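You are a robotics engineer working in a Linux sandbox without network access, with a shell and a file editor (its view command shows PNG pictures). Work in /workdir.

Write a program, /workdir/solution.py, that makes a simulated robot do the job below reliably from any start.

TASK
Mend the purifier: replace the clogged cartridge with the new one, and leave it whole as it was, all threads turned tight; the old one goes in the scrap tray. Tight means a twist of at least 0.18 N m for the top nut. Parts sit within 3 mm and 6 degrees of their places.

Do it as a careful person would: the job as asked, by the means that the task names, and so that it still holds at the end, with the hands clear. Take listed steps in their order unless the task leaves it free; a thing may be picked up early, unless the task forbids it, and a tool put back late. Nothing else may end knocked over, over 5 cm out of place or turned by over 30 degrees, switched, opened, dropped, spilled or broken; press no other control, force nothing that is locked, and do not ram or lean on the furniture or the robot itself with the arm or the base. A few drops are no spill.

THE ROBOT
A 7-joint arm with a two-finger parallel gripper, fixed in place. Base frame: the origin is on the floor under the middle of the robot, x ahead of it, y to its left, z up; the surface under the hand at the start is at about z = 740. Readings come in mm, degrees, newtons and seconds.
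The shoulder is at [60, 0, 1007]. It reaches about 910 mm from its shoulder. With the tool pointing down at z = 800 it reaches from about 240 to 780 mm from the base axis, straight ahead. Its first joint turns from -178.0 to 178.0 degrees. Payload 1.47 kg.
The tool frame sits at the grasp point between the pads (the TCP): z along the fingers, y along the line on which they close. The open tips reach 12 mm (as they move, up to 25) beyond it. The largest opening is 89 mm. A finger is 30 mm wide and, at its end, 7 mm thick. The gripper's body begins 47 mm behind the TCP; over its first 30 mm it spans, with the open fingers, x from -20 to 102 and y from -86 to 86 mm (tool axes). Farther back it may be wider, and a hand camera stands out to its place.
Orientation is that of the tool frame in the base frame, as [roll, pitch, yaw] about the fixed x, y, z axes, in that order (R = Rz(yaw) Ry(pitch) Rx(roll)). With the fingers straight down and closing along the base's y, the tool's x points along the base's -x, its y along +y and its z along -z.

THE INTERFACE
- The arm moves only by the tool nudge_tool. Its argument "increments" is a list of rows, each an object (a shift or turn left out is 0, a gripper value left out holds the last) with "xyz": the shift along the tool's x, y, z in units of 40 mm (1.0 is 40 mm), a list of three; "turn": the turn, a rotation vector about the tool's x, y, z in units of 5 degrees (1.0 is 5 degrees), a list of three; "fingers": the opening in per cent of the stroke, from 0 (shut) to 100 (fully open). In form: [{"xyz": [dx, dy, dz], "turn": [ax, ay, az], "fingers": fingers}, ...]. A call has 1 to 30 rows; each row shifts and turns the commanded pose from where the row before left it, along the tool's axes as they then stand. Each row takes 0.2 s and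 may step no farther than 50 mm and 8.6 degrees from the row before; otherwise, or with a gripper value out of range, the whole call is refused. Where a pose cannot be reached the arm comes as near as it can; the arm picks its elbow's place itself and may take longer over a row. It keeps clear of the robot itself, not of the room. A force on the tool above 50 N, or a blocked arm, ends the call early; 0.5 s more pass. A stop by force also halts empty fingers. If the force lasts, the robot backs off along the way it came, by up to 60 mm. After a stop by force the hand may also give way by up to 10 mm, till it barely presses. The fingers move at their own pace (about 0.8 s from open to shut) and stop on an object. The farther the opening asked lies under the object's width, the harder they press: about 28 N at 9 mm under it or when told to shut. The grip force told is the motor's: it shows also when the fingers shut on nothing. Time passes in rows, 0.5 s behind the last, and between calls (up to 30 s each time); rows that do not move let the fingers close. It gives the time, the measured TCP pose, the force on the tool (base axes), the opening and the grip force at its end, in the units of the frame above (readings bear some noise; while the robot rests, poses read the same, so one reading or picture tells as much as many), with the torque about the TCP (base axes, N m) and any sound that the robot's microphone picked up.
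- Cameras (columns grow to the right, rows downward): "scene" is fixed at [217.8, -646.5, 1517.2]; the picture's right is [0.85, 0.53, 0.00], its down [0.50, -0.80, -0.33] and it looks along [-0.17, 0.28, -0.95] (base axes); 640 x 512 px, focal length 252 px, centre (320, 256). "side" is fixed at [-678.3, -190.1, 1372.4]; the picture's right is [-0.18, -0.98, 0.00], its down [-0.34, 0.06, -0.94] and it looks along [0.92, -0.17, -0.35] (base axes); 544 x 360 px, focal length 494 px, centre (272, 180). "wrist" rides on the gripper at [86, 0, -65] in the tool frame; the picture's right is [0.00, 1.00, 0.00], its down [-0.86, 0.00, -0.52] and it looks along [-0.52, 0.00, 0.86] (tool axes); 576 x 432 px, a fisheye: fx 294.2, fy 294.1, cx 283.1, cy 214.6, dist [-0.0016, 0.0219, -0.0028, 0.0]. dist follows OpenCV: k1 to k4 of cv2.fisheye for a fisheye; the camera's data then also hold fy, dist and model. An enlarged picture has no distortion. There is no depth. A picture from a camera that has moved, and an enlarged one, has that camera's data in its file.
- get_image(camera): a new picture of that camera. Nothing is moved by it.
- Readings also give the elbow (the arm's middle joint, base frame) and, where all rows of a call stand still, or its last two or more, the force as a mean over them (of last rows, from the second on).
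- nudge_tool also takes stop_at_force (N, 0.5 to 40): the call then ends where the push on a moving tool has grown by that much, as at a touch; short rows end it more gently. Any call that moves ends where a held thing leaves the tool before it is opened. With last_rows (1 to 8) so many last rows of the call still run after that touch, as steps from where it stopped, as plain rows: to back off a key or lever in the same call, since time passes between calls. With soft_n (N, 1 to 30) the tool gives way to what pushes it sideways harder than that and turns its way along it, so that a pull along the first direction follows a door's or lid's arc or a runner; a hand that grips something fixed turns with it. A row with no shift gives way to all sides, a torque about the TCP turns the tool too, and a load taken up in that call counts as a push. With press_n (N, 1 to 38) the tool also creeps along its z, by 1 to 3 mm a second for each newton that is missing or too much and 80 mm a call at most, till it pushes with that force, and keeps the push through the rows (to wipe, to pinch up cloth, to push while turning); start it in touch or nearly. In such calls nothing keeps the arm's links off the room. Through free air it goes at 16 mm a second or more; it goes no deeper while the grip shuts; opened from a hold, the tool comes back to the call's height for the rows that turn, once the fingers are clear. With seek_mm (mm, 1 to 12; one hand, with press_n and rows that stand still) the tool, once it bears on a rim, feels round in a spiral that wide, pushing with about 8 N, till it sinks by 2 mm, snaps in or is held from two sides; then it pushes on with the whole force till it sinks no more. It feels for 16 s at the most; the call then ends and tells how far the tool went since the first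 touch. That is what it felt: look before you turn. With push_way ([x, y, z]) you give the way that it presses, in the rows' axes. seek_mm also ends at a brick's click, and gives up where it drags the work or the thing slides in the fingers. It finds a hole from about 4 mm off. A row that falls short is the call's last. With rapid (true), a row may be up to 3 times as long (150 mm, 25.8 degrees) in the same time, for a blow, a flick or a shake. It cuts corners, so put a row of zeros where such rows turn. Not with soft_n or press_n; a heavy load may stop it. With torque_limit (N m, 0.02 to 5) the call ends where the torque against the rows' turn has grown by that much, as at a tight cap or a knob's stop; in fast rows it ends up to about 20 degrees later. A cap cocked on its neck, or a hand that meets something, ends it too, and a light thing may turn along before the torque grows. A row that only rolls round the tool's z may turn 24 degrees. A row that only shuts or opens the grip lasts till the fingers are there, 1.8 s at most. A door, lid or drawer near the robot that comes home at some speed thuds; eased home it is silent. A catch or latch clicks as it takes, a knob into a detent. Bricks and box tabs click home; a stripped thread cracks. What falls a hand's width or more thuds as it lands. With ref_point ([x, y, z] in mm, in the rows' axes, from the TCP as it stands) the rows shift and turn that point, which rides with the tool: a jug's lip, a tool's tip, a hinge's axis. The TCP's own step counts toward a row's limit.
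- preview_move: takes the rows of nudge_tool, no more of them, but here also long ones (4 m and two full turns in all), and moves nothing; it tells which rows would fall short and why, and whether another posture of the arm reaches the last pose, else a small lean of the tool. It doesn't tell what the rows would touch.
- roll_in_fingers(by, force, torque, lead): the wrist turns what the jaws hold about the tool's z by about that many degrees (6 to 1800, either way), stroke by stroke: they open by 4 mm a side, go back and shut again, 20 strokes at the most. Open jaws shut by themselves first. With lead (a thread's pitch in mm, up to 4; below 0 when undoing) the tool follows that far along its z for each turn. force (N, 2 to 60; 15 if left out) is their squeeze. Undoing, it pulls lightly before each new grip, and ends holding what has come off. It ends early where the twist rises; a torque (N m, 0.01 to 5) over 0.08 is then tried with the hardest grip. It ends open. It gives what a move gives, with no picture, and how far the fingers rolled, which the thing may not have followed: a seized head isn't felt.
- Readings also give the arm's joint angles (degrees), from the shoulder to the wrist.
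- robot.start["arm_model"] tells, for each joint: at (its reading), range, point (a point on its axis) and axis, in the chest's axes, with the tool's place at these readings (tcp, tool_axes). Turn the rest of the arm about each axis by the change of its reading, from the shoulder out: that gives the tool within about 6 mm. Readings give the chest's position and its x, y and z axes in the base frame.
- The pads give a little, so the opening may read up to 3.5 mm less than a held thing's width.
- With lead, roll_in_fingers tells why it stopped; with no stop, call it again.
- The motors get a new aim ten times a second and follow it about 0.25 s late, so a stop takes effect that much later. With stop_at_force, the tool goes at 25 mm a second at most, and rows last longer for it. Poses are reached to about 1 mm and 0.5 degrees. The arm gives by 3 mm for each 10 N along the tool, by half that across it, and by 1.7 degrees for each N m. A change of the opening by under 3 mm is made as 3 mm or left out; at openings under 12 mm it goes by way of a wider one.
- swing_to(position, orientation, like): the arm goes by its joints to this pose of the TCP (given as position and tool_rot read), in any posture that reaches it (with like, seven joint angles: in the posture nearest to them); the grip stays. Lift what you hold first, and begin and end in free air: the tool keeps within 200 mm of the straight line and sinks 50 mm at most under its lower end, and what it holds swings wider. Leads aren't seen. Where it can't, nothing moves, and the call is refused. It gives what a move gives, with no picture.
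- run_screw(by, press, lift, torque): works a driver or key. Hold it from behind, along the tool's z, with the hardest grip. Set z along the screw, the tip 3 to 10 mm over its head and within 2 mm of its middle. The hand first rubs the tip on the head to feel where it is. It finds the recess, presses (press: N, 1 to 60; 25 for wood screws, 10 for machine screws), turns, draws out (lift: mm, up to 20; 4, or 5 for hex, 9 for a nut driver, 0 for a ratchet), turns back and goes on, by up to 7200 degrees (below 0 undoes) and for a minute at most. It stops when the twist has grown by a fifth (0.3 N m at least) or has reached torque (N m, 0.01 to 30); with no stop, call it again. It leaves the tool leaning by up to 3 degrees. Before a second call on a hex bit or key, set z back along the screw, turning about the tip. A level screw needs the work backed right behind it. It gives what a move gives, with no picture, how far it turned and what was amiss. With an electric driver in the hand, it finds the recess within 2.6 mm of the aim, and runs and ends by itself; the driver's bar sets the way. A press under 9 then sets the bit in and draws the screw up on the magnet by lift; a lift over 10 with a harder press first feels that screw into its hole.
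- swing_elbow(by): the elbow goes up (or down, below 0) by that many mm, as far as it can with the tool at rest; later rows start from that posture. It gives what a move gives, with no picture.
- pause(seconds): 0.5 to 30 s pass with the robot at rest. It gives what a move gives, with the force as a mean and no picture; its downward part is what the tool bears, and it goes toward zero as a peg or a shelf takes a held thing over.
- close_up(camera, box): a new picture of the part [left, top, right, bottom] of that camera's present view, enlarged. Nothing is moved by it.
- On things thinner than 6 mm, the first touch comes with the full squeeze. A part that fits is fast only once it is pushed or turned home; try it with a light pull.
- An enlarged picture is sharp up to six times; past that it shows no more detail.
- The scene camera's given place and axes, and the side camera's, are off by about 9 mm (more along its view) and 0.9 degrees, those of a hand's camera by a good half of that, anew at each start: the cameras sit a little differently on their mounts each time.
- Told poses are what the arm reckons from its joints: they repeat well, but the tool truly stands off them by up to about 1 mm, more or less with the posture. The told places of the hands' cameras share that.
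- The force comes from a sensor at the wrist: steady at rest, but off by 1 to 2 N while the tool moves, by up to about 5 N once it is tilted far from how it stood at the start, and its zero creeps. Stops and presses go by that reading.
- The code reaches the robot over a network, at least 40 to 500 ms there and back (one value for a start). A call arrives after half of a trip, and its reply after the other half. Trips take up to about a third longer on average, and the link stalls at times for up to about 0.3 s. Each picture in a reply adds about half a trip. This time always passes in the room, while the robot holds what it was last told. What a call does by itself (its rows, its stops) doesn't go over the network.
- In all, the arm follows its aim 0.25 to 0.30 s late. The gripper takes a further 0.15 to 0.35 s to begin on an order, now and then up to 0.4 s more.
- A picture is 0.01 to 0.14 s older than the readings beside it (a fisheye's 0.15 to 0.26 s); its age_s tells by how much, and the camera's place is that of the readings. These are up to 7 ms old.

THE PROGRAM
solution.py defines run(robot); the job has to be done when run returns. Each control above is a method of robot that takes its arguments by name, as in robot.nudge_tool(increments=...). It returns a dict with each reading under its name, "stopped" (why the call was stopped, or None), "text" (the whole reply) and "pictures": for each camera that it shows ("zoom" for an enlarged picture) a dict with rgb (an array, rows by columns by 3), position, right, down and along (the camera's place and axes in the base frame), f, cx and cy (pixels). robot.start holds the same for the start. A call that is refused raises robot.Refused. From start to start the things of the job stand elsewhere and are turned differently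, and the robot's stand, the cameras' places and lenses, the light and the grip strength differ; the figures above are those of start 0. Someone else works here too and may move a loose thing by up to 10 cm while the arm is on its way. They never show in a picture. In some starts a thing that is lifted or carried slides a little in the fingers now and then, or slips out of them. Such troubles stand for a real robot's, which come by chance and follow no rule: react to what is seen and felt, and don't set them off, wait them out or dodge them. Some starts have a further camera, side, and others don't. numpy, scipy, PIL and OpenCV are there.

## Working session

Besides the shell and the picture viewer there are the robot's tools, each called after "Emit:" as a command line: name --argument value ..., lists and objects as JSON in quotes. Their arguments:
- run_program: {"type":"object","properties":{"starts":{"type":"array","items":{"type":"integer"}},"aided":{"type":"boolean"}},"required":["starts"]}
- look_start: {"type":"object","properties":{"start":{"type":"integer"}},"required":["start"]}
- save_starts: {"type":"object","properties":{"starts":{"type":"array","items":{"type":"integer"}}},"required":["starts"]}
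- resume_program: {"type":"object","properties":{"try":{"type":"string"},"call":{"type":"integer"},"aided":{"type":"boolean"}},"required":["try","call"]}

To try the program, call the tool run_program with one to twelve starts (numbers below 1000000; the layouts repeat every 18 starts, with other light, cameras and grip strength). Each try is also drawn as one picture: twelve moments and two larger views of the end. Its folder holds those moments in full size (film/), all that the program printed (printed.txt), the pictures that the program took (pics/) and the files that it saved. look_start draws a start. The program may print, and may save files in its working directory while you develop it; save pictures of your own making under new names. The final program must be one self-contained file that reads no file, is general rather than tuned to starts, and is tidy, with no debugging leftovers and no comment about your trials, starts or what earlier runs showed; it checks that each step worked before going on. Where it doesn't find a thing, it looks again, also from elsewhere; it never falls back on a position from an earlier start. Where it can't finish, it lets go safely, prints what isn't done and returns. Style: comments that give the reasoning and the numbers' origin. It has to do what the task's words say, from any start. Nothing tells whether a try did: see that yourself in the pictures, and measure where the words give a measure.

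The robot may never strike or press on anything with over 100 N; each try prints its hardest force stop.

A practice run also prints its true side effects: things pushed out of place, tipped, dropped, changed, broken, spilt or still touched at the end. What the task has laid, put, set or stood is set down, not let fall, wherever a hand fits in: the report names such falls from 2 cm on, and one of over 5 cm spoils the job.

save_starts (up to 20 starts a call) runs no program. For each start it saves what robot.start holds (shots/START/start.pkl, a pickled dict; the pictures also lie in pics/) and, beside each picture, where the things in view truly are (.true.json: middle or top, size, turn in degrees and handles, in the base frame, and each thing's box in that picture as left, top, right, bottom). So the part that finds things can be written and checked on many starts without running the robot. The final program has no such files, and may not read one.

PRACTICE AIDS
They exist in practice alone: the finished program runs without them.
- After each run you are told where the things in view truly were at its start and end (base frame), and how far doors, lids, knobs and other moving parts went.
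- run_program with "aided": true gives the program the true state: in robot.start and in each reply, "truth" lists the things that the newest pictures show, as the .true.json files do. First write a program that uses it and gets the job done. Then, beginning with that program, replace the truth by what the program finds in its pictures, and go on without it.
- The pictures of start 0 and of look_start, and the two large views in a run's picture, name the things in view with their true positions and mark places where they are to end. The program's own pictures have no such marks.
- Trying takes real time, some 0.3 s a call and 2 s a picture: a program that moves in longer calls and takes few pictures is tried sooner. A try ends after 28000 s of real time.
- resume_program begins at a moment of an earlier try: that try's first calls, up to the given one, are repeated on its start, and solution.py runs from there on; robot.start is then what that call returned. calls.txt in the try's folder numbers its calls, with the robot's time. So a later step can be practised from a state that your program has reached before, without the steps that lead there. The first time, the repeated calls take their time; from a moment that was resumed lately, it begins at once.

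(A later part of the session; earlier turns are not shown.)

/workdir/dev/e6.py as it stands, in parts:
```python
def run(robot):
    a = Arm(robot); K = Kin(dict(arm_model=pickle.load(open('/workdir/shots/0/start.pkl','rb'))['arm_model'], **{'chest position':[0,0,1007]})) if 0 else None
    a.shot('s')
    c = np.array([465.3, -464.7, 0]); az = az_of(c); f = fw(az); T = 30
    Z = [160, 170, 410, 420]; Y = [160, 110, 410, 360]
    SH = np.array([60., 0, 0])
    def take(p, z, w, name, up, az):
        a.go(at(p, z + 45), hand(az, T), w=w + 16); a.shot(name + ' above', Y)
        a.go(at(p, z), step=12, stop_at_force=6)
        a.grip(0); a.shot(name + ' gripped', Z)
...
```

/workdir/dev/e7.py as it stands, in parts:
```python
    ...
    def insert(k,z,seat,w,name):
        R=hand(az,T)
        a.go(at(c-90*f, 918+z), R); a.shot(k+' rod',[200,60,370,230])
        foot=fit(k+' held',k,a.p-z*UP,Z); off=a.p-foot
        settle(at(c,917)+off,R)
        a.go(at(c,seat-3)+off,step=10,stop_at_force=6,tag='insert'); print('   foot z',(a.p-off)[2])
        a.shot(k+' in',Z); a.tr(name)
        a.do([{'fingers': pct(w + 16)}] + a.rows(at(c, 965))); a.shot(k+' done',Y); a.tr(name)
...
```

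```bash
cd /workdir; mkdir -p src; cat > src/a_base.py <<'E'
"""Mend the purifier: swap its clogged cartridge for the new one.

The purifier is a stack on an upright rod: cartridge, pressure plate, housing and a top nut,
which is the only threaded part. The program takes the stack apart, stands the old cartridge in
the scrap tray, builds the stack up again with the new one and tightens the nut.

Things are found with the hand camera, by their colours and outlines, anew before each grip and
each release. Lengths are in mm, angles in degrees and forces in newtons. A part's place is that
of its foot, the middle of its underside.
"""
import math
from collections import namedtuple

import cv2
import numpy as np
from scipy import ndimage
from scipy.spatial.transform import Rotation

UP = np.array([0.0, 0.0, 1.0])
UPRIGHT = np.eye(3)
SHOULDER = np.array([60.0, 0.0, 0.0])   # the first joint's axis, from the robot's data
TABLE_Z = 740.0                         # as given; the pictures refine it


class Mishap(Exception):
    """A step did not work, but may at another attempt."""


class Stuck(Exception):
    """The job cannot go on."""


# ------------------------------------------------------------------------------------ geometry

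def unit(vector):
    return vector / np.linalg.norm(vector, axis=-1, keepdims=True)


def turned(vector):
    """The rotation matrix of a rotation vector in degrees."""
    return cv2.Rodrigues(np.radians(np.asarray(vector, float)))[0]


def turn_of(matrix):
    return Rotation.from_matrix(matrix).as_rotvec(degrees=True)


def heading(azimuth):
    return np.array([math.cos(math.radians(azimuth)), math.sin(math.radians(azimuth)), 0.0])


def azimuth_of(point):
    """The direction in which the arm reaches out to a point."""
    return math.degrees(math.atan2(point[1] - SHOULDER[1], point[0] - SHOULDER[0]))


def at_height(point, z):
    return np.array([point[0], point[1], z], float)


def short_of(point, distance):
    """The point moved toward the robot."""
    return point - distance * heading(azimuth_of(point))


def apart(a, b):
    """The distance as seen from above."""
    return np.linalg.norm((a - b)[..., :2], axis=-1)


def ring(radius, z, count):
    angle = (np.arange(count) + 0.5) * 2 * np.pi / count
    return np.c_[radius * np.cos(angle), radius * np.sin(angle), np.full(count, float(z))]


def lattice(step, *spans):
    """Points at most a step apart that fill the box with these (low, high) spans."""
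    ticks = [np.linspace(low, high, math.ceil((high - low) / step) + 1) for low, high in spans]
    return np.stack(np.meshgrid(*ticks, indexing="ij"), -1).reshape(-1, len(spans))


def square(reach, step):
    return lattice(step, (-reach, reach), (-reach, reach), (0, 0))


def hand_axes(azimuth, lean=0.0, roll=0.0):
    """Tool axes with the fingers down, their tips leaning ahead and the camera on the far side.

    With the camera there, the last joint is in the middle of its range.
    """
    return Rotation.from_euler("ZYZ", [azimuth, 180 - lean, 180 + roll], degrees=True).as_matrix()


def tip_reach(opening):
    """How far the finger tips pass the TCP. They swing on links: 12 mm when open, 25 at most."""
    return math.sqrt(55 ** 2 - (opening / 2 - 9) ** 2) - 30


def hand_points(opening):
    """Points that fill the hand, in tool axes, after the given measures of fingers and body."""
    half = opening / 2
    boxes = (((-15, 15), (half, half + 10), (-10, 25)),     # finger ends
             ((-15, 15), (half, half + 25), (-47, -10)),    # fingers
             ((-20, 20), (0, half + 42), (-77, -47)),       # their links
             ((40, 102), (0, 25), (-90, -47)),              # camera
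             ((-40, 40), (0, 65), (-170, -77)))             # body
    side = np.vstack([lattice(12, *box) for box in boxes])
    return np.vstack([side, side * [1, -1, 1]])


# -------------------------------------------------------------------------------------- things

# A colour is told by log(red / green) and log(blue / green), less the same of the table top.
# That cancels the light's and the camera's cast. The values are measured on the things.
GREEN, RED, BLUE, BROWN, PALE, DARK = 1, 2, 4, 8, 16, 32
GREY = PALE | DARK
HUES = {GREEN: (0, 0), RED: (1.09, 0.05), BLUE: (-0.15, 0.44), BROWN: (0.40, -0.24),
        GREY: (0.23, 0.12)}

# Every part is round. Its shape holds, with heights above its foot and as measured in pictures:
#   solids: the opaque cylinders (radius, bottom, top)
#   rims:   the circles that show as edges (radius, height)
#   faces:  circles on which its colour shows from above (radius, height, colour)
Shape = namedtuple("Shape", "solids rims faces")


def cartridge_shape(colour):
    return Shape(((24.9, 0, 74),), ((24.9, 76), (13.3, 76), (11.3, 74), (24.9, 0)),
                 ((16, 76, colour), (22, 76, colour)))


PLATE = Shape(((24, 0, 4), (13, 4, 20)), ((24, 4), (13, 4), (13, 20), (4.65, 20)),
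              ((9, 20, BLUE), (20, 4, BLUE)))
HOUSING = Shape(((36, 104, 110), (20, 110, 128)), ((36, 104), (36, 110), (20, 110), (20, 128)),
                ((13, 128, PALE), (31, 110, PALE)))     # the tube under this cap is clear
NUT = Shape(((17.6, 4, 19.2),), ((17.6, 4), (17.6, 19.2)), ((6, 19.2, DARK), (13, 19.2, DARK)))
ROD_TOP = 171
ROD = Shape(((31.4, 32, 36), (4, 36, ROD_TOP - 1)), ((31.4, 36), (2.95, ROD_TOP)),
            ((24, 40, DARK),))                          # with its black seat; foot on the table
BASE = ((-125, 55), (-55, 55), 32)      # spans from the rod toward the tap's far side and across
TRAY_SIZE, TRAY_FLOOR, TRAY_RIM = (112, 132), 4, 24     # outside measures


class Part:
    """A loose part, and what is known of its whereabouts."""

    def __init__(self, name, shape, seat, grip, width, lean):
        self.name, self.shape = name, shape
        self.seat = seat        # the foot's height over the table in the whole purifier
        self.grip = grip        # the TCP's height over the foot
        self.width = width      # the width that the fingers close on
        self.lean = lean
        self.radius = max(radius for radius, _ in shape.rims)
        self.height = max(z for _, z in shape.rims)
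        self.foot, self.axes = None, UPRIGHT


def stacked(parts):
    """The shape of the rod with these parts on it."""
    def raised(part):
        return Shape([(r, low + part.seat, top + part.seat) for r, low, top in part.shape.solids],
                     [(r, z + part.seat) for r, z in part.shape.rims],
                     [(r, z + part.seat, colour) for r, z, colour in part.shape.faces])

    shapes = [ROD] + [raised(part) for part in parts]
    if any(part.shape is HOUSING for part in parts):
        # What lies in the housing shows only dimly, and the nut hides the rod's tip.
        tip = [] if parts[-1].shape is NUT else [Shape(ROD.solids[1:], ROD.rims[1:], ())]
        shapes = tip + shapes[3:]
    faces = list(shapes[-1].faces)
    if parts and parts[-1].shape is NUT:
        faces += shapes[-2].faces[1:]
    return Shape(sum((list(shape.solids) for shape in shapes), []),
                 sum((list(shape.rims) for shape in shapes), []), faces)


E
cat > src/b_vision.py <<'E'
# ------------------------------------------------------------------------------------ pictures

def tones(rgb):
    """The two colour ratios and the brightness, as logarithms. The 4 damps the grain in black."""
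    red, green, blue = np.moveaxis(np.log(rgb + 4.0), -1, 0)
    return np.stack([red - green, blue - green, (red + green + blue) / 3], -1)


def table_tone(picture):
    """The tone of the table top, which is the one large green thing in the room."""
    tone = tones(cv2.blur(picture["rgb"], (5, 5)))[::4, ::4].reshape(-1, 3)
    green = tone[(tone[:, 0] < -0.05) & (tone[:, 1] < -0.1) & (tone[:, 2] > 3.5)]
    return np.median(green, 0) if len(green) > 200 else None


class View:
    """A picture with its camera's geometry.

    mount corrects the camera's told place: three shifts and three turns in its own axes.
    hand is the TCP, the tool's axes and the opening, where the fingers are in the picture.
    """

    def __init__(self, picture, tone, mount=np.zeros(6), hand=None):
        self.picture, self.tone, self.hand = picture, tone, hand
        self.size = np.array(picture["rgb"].shape[1::-1])
        self.focal = np.array([picture["f"], picture.get("fy", picture["f"])])
        self.centre = np.array([picture["cx"], picture["cy"]]) - 0.5    # as an array index
        self.dist = picture["dist"] if picture.get("model") == "fisheye" else None
        self.blurred, self.classes = {}, None
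        self.remount(mount)

    def remount(self, mount):
        told = np.array([self.picture[key] for key in ("right", "down", "along")], float).T
        self.eye = self.picture["position"] + told @ mount[:3]
        self.axes = told @ turned(mount[3:])

    def project(self, points):
        local = (points - self.eye) @ self.axes
        if self.dist is None:
            return local[..., :2] / np.maximum(local[..., 2:], 1e-3) * self.focal + self.centre
        off = np.maximum(np.linalg.norm(local[..., :2], axis=-1, keepdims=True), 1e-9)
        angle = np.arctan2(off, local[..., 2:])
        bent = angle * (1 + sum(k * angle ** (2 * i + 2) for i, k in enumerate(self.dist)))
        return local[..., :2] / off * bent * self.focal + self.centre

    def scale(self, point):
        """Pixels to the mm at a point."""
        return self.focal[0] / np.linalg.norm(point - self.eye)

    def inside(self, pixels):
        return ((pixels > 2) & (pixels < self.size - 3)).all(-1)

    def behind_fingers(self, points):
        """Whether the line of sight passes through the box round either finger."""
        hidden = np.zeros(points.shape[:-1], bool)
        if self.hand is None:
            return hidden
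        tcp, axes, opening = self.hand
        eye = (self.eye - tcp) @ axes
        way = (points - tcp) @ axes - eye + 1e-9
        for side in (-1, 1):
            a = (np.array([-17, side * (opening / 2 - 1.5), -90]) - eye) / way
            b = (np.array([17, side * (opening / 2 + 24), tip_reach(opening) + 2]) - eye) / way
            hidden |= np.minimum(a, b).max(-1) < np.minimum(np.maximum(a, b).min(-1), 1.0)
        return hidden

    def smooth(self, blur):
        if blur not in self.blurred:
            rgb = self.picture["rgb"].astype(np.float32)
            self.blurred[blur] = cv2.GaussianBlur(rgb, (0, 0), blur)
        return self.blurred[blur]

    def rgb_at(self, pixels, blur=0.7):
        """Interpolated colours for a table (rows by columns) of pixel places."""
        return cv2.remap(self.smooth(blur), pixels.astype(np.float32), None, cv2.INTER_LINEAR,
                         borderMode=cv2.BORDER_REPLICATE)

    def colour_at(self, points):
        """The colour that shows at each point, or 0 where the point is out of sight."""
        if self.classes is None:
            tone = tones(self.smooth(1.0)) - self.tone
            misses = [np.linalg.norm(tone[..., :2] - hue, axis=-1) for hue in HUES.values()]
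            self.classes = np.array(list(HUES))[np.argmin(misses, 0)]
            # White in the hand's shadow is about as bright as black under the lamp, so the
            # greys from two thirds of the table's brightness up to the whole count as both.
            self.classes[tone[..., 2] > 0] &= ~DARK
            self.classes[tone[..., 2] < -0.45] &= ~PALE
        pixels = self.project(points)
        index = np.clip(np.rint(pixels), 0, self.size - 1).astype(int)
        seen = self.inside(pixels) & ~self.behind_fingers(points)
        return self.classes[index[..., 1], index[..., 0]] * seen


def outline(view, shape, foot, axes, count=48):
    """The edges of a shape that a view shows: points in the shape's axes, pixels and normals."""
    eye = (view.eye - foot) @ axes
    points = [ring(radius, z, count) for radius, z in shape.rims]
    tangents = [np.cross(UP, ring(1, 0, count))] * len(points)
    far = math.hypot(eye[0], eye[1])
    for radius, low, top in shape.solids:
        if far > 1.05 * radius and radius > 5 and top - low > 10:
            heights = np.arange(low + 3, top - 2, 4.0)
            for side in (-1, 1):
                graze = math.atan2(eye[1], eye[0]) + side * math.acos(radius / far)
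                points.append(radius * heading(math.degrees(graze)) + np.outer(heights, UP))
                tangents.append(np.tile(UP, (len(heights), 1)))
    points, tangents = np.vstack(points), np.vstack(tangents)

    way = eye - points + 1e-9
    world = foot + points @ axes.T
    pixels = view.project(world)
    seen = view.inside(pixels) & ~view.behind_fingers(world)
    a, b = (way[:, :2] ** 2).sum(1), (way[:, :2] * points[:, :2]).sum(1)
    for radius, low, top in shape.solids:
        # Each solid is shrunk by 0.1 mm, so that it doesn't hide its own rims.
        root = np.sqrt(np.maximum(b ** 2 - a * ((points[:, :2] ** 2).sum(1) - (radius - 0.1) ** 2), 0))
        ends = (np.array([[low + 0.1], [top - 0.1]]) - points[:, 2]) / way[:, 2]
        enter = np.maximum(np.maximum((-b - root) / a, ends.min(0)), 0)
        seen &= enter >= np.minimum((-b + root) / a, ends.max(0))
    along = unit(view.project(world + 0.1 * tangents @ axes.T) - pixels + 1e-12)
    return points[seen], pixels[seen], along[seen, ::-1] * [1, -1]


def nearest_edges(view, pixels, normals, reach):
    """For each outline point the best edge along its normal, and a weight from 0 to 1."""
    steps = np.arange(-reach - 1, reach + 1.1, 0.5)
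    line = pixels[:, None] + steps[:, None] * normals[:, None]
    along = (normals[:, ::-1] * [1, -1])[:, None]
    profile = sum(view.rgb_at(line + side * along) for side in (-2, 0, 2)) / 3
    slope = np.linalg.norm(profile[:, 2:] - profile[:, :-2], axis=-1)
    before, here, after = slope[:, :-2], slope[:, 1:-1], slope[:, 2:]
    steps = steps[2:-2]
    merit = np.sqrt(here) * (here >= before) * (here > after) * np.exp(-0.8 * (steps / reach) ** 2)
    best = np.arange(len(pixels)), merit.argmax(1)
    a, b, c = before[best], here[best], after[best]
    shift = steps[best[1]] + 0.25 * np.clip((a - c) / np.minimum(a - 2 * b + c, -1e-6), -1, 1)
    # An edge counts fully from about 8 % of the brightness a pixel; grain makes up to 2 %.
    contrast = b / (np.linalg.norm(profile.mean(1), axis=-1) + 30)
    weight = np.clip((contrast - 0.015) / 0.05, 0, 1) * (merit[best] > 0)
    return pixels + shift[:, None] * normals, weight


def adjust(misfit, weight, start, tolerance):
    """Least squares that disregards misfits far beyond the tolerance.

    The unknowns are in units of their expected spread, and are drawn to 0 accordingly.
    """
    x, size = np.array(start, float), len(start)
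    for _ in range(5):
        residual = misfit(x)
        slopes = np.array([(misfit(x + 1e-3 * e) - residual) / 1e-3 for e in np.eye(size)])
        weighted = slopes * weight / (1 + (residual / tolerance) ** 2)
        x -= np.linalg.solve(weighted @ slopes.T + np.eye(size), weighted @ residual + x)
    return x


def slide(view, shape, foot, axes, shifts):
    """Of the shifts of a shape, the one that lays its outline on the strongest edges."""
    points, _, normals = outline(view, shape, foot, axes, 32)
    if len(points) < 8:
        return 0.0, foot
    blur = max(1, round(0.7 * view.scale(foot + axes @ points.mean(0))))
    pixels = view.project(foot + points @ axes.T + shifts[:, None])
    across = blur * normals
    step = view.rgb_at(pixels + across, blur) - view.rgb_at(pixels - across, blur)
    # The root and the cap keep a few bright edges from outvoting many faint ones.
    score = (np.sqrt(np.minimum(np.linalg.norm(step, axis=-1), 60)) * view.inside(pixels)).mean(1)
    return score.max(), foot + shifts[score.argmax()]


Sighting = namedtuple("Sighting", "foot axes merit")


def fit(view, shape, foot, axes, spread, frame=UPRIGHT):
    """Refine a pose by the edges in a view. The merit is the share of the outline found.

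    spread tells how far the pose may be off, along and about the frame's axes.
    """
    top = max(z for _, z in shape.rims) * UP

    def posed(x):
        motion = x * spread
        new = turned(frame @ motion[3:]) @ axes
        return foot + axes @ top + frame @ motion[:3] - new @ top, new

    def misfit(x):
        new_foot, new_axes = posed(x)
        return ((view.project(new_foot + points @ new_axes.T) - edges) * normals).sum(1)

    x = np.zeros(6)
    scale = view.scale(foot + axes @ top)
    for reach in (2 + scale, 2 + scale / 3, 2):
        points, pixels, normals = outline(view, shape, *posed(x))
        if len(points) < 24:
            return Sighting(foot, axes, 0.0)
        edges, weight = nearest_edges(view, pixels, normals, reach)
        # Neighbouring points err alike, so all of them together count as 60 of their own.
        x = adjust(misfit, weight * 60 / len(points), x, reach / 3)
    found = np.minimum(2 * weight, 1) * (np.abs(misfit(x)) < 0.8 + scale / 8)
    return Sighting(*posed(x), found.mean())


def colour_match(view, shape, feet):
    """For upright shapes at these feet, the share of their faces that shows the right colour."""
    shares = []
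    for radius, z, colour in shape.faces:
        shown = view.colour_at(feet[:, None] + ring(radius, z, 8))
        shares.append((shown & colour > 0).sum(1) / np.maximum((shown > 0).sum(1), 6))
    return np.mean(shares, 0)


def find(view, shape, around, reach, least=0.5):
    """The best sighting of an upright shape with its foot near a point, or None."""
    feet = around + square(reach, 4)
    match = colour_match(view, shape, feet)
    feet, match = feet[match > 0.6], match[match > 0.6]
    # A thing stands out where its colour ends beyond its widest rim; the leaflet's paper doesn't.
    radius, z = max(shape.rims)
    beyond = view.colour_at(feet[:, None] + ring(radius + 6, z, 12))
    match += 0.5 * (beyond & shape.faces[-1][2] == 0).mean(1)
    best = None
    for _ in range(12):
        if not len(feet):
            break
        guess = feet[match.argmax()]
        _, foot = slide(view, shape, guess, UPRIGHT, square(10, 1))
        seen = fit(view, shape, foot, UPRIGHT, (5, 5, 2, 0, 0, 0))
        seen = seen._replace(merit=seen.merit * colour_match(view, shape, seen.foot[None])[0])
        if seen.merit >= least and (best is None or seen.merit > best.merit):
            best = seen
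        others = apart(feet, guess) > 12
        feet, match = feet[others], match[others]
    return best


def calibrate(views, shape, foot):
    """The camera's mount and the foot of one upright shape, from views all round it."""
    spread = np.array([10, 10, 10, 5, 5, 5, 0.5, 0.5, 0.5])     # the mount's as given

    def locate(x, view):
        view.remount((x * spread)[3:])
        return foot + (x * spread)[:3]

    # Where the shape seems to stand in each view by itself gives a first estimate.
    top = max(z for _, z in shape.rims) * UP
    seeming = []
    for view in views:
        _, guess = slide(view, shape, locate(np.zeros(9), view), UPRIGHT,
                         lattice(1.5, (-14, 14), (-14, 14), (-9, 9)))
        seen = fit(view, shape, guess, UPRIGHT, (5, 5, 5, 0, 0, 0))
        seeming.append((seen.foot + top - view.eye) @ view.axes)

    def offsets(x):
        return np.concatenate([(locate(x, view) + top - view.eye) @ view.axes - place
                               for view, place in zip(views, seeming)])

    def misfit(x):
        return np.concatenate([((view.project(locate(x, view) + points) - edges) * normals).sum(1)
                               for view, points, normals, edges, _ in found])

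    x = adjust(offsets, 1.0, adjust(offsets, 1.0, np.zeros(9), 20), 2)
    for reach in (8, 5, 3, 2):
        found = []
        for view in views:
            points, pixels, normals = outline(view, shape, locate(x, view), UPRIGHT)
            if len(points):
                found.append((view, points, normals, *nearest_edges(view, pixels, normals, reach)))
        weight = np.concatenate([entry[-1] for entry in found])
        x = adjust(misfit, weight, x, reach / 3)
    merit = (np.minimum(2 * weight, 1) * (np.abs(misfit(x)) < 1.5)).mean()
    return Sighting(foot + (x * spread)[:3], UPRIGHT, merit), (x * spread)[3:]


def patches(view, colour, around, reach, step):
    """The connected patches of a colour on the level of a point, the largest first."""
    cells = around + square(reach, step)
    side = round(math.sqrt(len(cells)))
    labels, _ = ndimage.label((view.colour_at(cells) & colour > 0).reshape(side, side))
    sizes = np.bincount(labels.ravel())[1:]
    return [cells[labels.ravel() == 1 + k] for k in np.argsort(-sizes)[:8]]


def find_tray(view, around, reach):
    """The middle of the red tray's floor, where the whole of its rim is in view, or None."""
    for patch in patches(view, RED, around + TRAY_RIM * UP, reach, 3):
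        middle, size, _ = cv2.minAreaRect(patch[:, :2].astype(np.float32))
        # Seen aslant, its near wall adds to the size.
        if np.abs(np.sort(size) - TRAY_SIZE).max() < 20:
            return at_height(middle, around[2] + TRAY_FLOOR)
    return None


E
cat src/a_base.py src/b_vision.py > dev/v.py; cat > dev/t1.py <<'E'
import sys,pickle,time; sys.path.insert(0,'dev')
from v import *
np.set_printoptions(precision=2,suppress=True,linewidth=200)
P=dict(old=Part('clogged cartridge',cartridge_shape(BROWN),40,82,50,30),new=Part('new cartridge',cartridge_shape(PALE),40,82,50,30),plate=Part('pressure plate',PLATE,116,35,26,30),housing=Part('filter housing',HOUSING,32,140,40,30),nut=Part('top nut',NUT,160,26.5,35.5,0))
whole=stacked([P[k] for k in ('old','plate','housing','nut')])
for run,st in (('006_start0',0),('006_start1',1)):
    S=pickle.load(open(f'runs/{run}/shots.pkl','rb')); tone=table_tone(pickle.load(open(f'shots/{st}/start.pkl','rb'))['pictures']['wrist'])
    V=[View(s['pic'],tone,hand=(s['p'],s['R'],s['w'])) for s in S[:6]]
    t=time.time(); a=at_height(V[0].eye,740); s=find(V[0],whole,a,450,0); print(s.foot,s.merit,time.time()-t); print(find(V[0],P['new'].shape,a,450,0)[::2], find_tray(V[0],a,500))
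    t=time.time(); s,m=calibrate(V,whole,s.foot); print(s.foot,s.merit,m,time.time()-t); print([(t['name'],t.get('centre',t.get('top'))) for t in S[0]['truth']])
    if st==0: M=m; T=tone
for run in ('007_start0','008_start0'):
  for s in pickle.load(open(f'runs/{run}/shots.pkl','rb')):
    v=View(s['pic'],T,M,(s['p'],s['R'],s['w'])); tag=s['tag']
    for t in s['truth']:
        for k,p in P.items():
            if t['name']==p.name and (p.name in tag or tag=='table' or tag[:2]==dict(old='xx',new='c ',plate='p ',housing='h ',nut='n ')[k]) and 'rod' not in tag:
                f=np.array(t['centre'],float)-round(p.height)/2*UP; r=find(v,p.shape,f,15 if tag!='table' else 400,0)
                print(f'{tag:28s}{k:8s}', None if r is None else (r.foot-f,round(r.merit,2)))
    st={'c rod':[], 'bare':[], 'bare2':[], 'p rod':['new'],'h rod':['new','plate'],'n rod':['new','plate','housing']}.get(tag)
    if st is not None:
        r=find(v,stacked([P[k] for k in st]),np.array([465,-465,739.5]),15,0); print(tag,'ROD',None if r is None else (r.foot,round(r.merit,2)))
E
python3 dev/t1.py
```

```text
[ 462.58 -464.8   739.94] 0.7348393797874451 0.8062942028045654
(array([ 202.74, -634.97,  739.46]), np.float64(0.8235294222831726)) [ 669.42 -262.72  744.  ]
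[ 465.52 -464.54  739.07] 0.6480207 [-2.61 -1.37  2.87  0.13  0.15 -0.38] 0.6189274787902832
[('new cartridge', [208.0, -639.0, 778.0]), ('pressure plate', [465.0, -465.0, 866.0]), ('filter housing', [465.0, -465.0, 836.0]), ('top nut', [465.0, -465.0, 910.0]), ('clogged cartridge', [465.0, -465.0, 818.0]), ('scrap tray', [670.0, -260.0, 744.0]), ('purifier base', [437.0, -508.0, 825.0])]
[ 392.99 -610.6   739.06] 0.7346447706222534 0.6298739910125732
(array([ 229.65, -476.65,  739.38]), np.float64(0.6545407772064209)) [ 595.36 -408.59  744.  ]
[ 394.25 -607.38  739.31] 0.7143972 [-3.58  1.52 -0.95 -0.08 -0.02  0.34] 0.6019022464752197
[('new cartridge', [231.0, -473.0, 778.0]), ('pressure plate', [394.0, -607.0, 866.0]), ('filter housing', [394.0, -607.0, 836.0]), ('top nut', [394.0, -607.0, 910.0]), ('clogged cartridge', [394.0, -607.0, 818.0]), ('scrap tray', [600.0, -402.0, 744.0]), ('purifier base', [366.0, -649.0, 825.0])]
filter housing above        housing  (array([ 0.51,  0.85, -1.13]), np.float64(0.87))
filter housing gripped      housing  (array([ 0.24,  0.85, -1.01]), np.float64(0.74))
filter housing held         housing  (array([ 0.83,  0.79, -1.24]), np.float64(0.82))
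filter housing heldw        housing  (array([ 1.05,  0.77, -0.25]), np.float64(0.71))
filter housing down         housing  (array([ 0.35,  0.83, -0.69]), np.float64(0.63))
filter housing parked       housing  (array([ 0.69,  0.44, -0.48]), np.float64(0.83))
pressure plate above        plate    (array([0.75, 0.25, 0.14]), np.float64(0.7))
pressure plate gripped      plate    (array([ 9.22, -7.85, -0.06]), np.float64(0.16))
pressure plate held         plate    (array([ 0.38,  1.19, -0.62]), np.float64(0.81))
pressure plate heldw        plate    (array([ 0.61,  1.16, -0.66]), np.float64(0.76))
pressure plate down         plate    (array([ 0.57,  0.82, -1.33]), np.float64(0.78))
pressure plate parked       plate    (array([0.62, 0.6 , 0.45]), np.float64(0.89))
clogged cartridge above     old      (array([ 0.59,  0.62, -0.32]), np.float64(0.88))
clogged cartridge gripped   old      (array([ 0.41,  1.05, -0.42]), np.float64(0.77))
clogged cartridge held      old      (array([ 0.92,  0.07, -0.51]), np.float64(0.82))
clogged cartridge heldw     old      (array([ 1.04,  1.09, -0.54]), np.float64(0.86))
clogged cartridge down      old      (array([ 1.03,  0.63, -0.22]), np.float64(0.83))
clogged cartridge parked    old      (array([1.61, 1.1 , 1.3 ]), np.float64(0.95))
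bare ROD (array([ 465.52, -464.66,  739.52]), np.float64(0.98))
bare2 ROD (array([ 465.6 , -464.76,  738.07]), np.float64(0.95))
table                       new      (array([ 0.2 ,  3.04, -0.5 ]), np.float64(0.81))
table                       plate    (array([ 1.45,  1.83, -0.43]), np.float64(0.88))
table                       housing  (array([ -73.42, -349.24,    0.08]), np.float64(0.25))
table                       nut      (array([1.52, 2.21, 0.1 ]), np.float64(0.61))
table                       old      (array([ 2.23,  0.73, -0.53]), np.float64(0.8))
new cartridge above         new      (array([ 0.75,  1.45, -1.33]), np.float64(0.89))
new cartridge gripped       new      (array([ 0.46,  1.12, -0.44]), np.float64(0.69))
new cartridge held          new      (array([ 0.83,  0.32, -0.81]), np.float64(0.73))
new cartridge heldw         new      (array([ 0.93,  0.29, -0.91]), np.float64(0.58))
c rod ROD (array([ 465.66, -464.75,  740.51]), np.float64(0.86))
c held                      new      (array([ 0.2 ,  1.03, -0.97]), np.float64(0.75))
c in                        new      (array([ 0.4 ,  0.94, -0.4 ]), np.float64(0.69))
c done                      new      (array([0.5 , 1.37, 0.87]), np.float64(0.87))
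p above                     plate    (array([ 0.44,  1.41, -1.64]), np.float64(0.9))
p rod ROD (array([ 467.71, -463.96,  740.24]), np.float64(0.78))
p held                      plate    (array([ 0.98,  1.14, -1.03]), np.float64(0.8))
p in                        plate    (array([-7.33,  9.94, -1.46]), np.float64(0.14))
p done                      plate    (array([-0.15,  0.31, -1.08]), np.float64(0.67))
h above                     housing  (array([ 0.13,  1.  , -0.79]), np.float64(0.84))
h rod ROD (array([ 464.45, -466.45,  738.61]), np.float64(0.56))
h held                      housing  (array([ 0.89,  1.  , -1.28]), np.float64(0.8))
h in                        housing  (array([ 0.73,  0.87, -0.48]), np.float64(0.79))
h done                      housing  (array([-0.1 ,  0.49, -0.66]), np.float64(0.87))
n above                     nut      (array([ 0.48,  0.93, -1.39]), np.float64(0.57))
n rod ROD (array([ 464.95, -465.37,  738.52]), np.float64(0.7))
n held                      nut      (array([-0.28,  2.24, -2.12]), np.float64(0.47))
```

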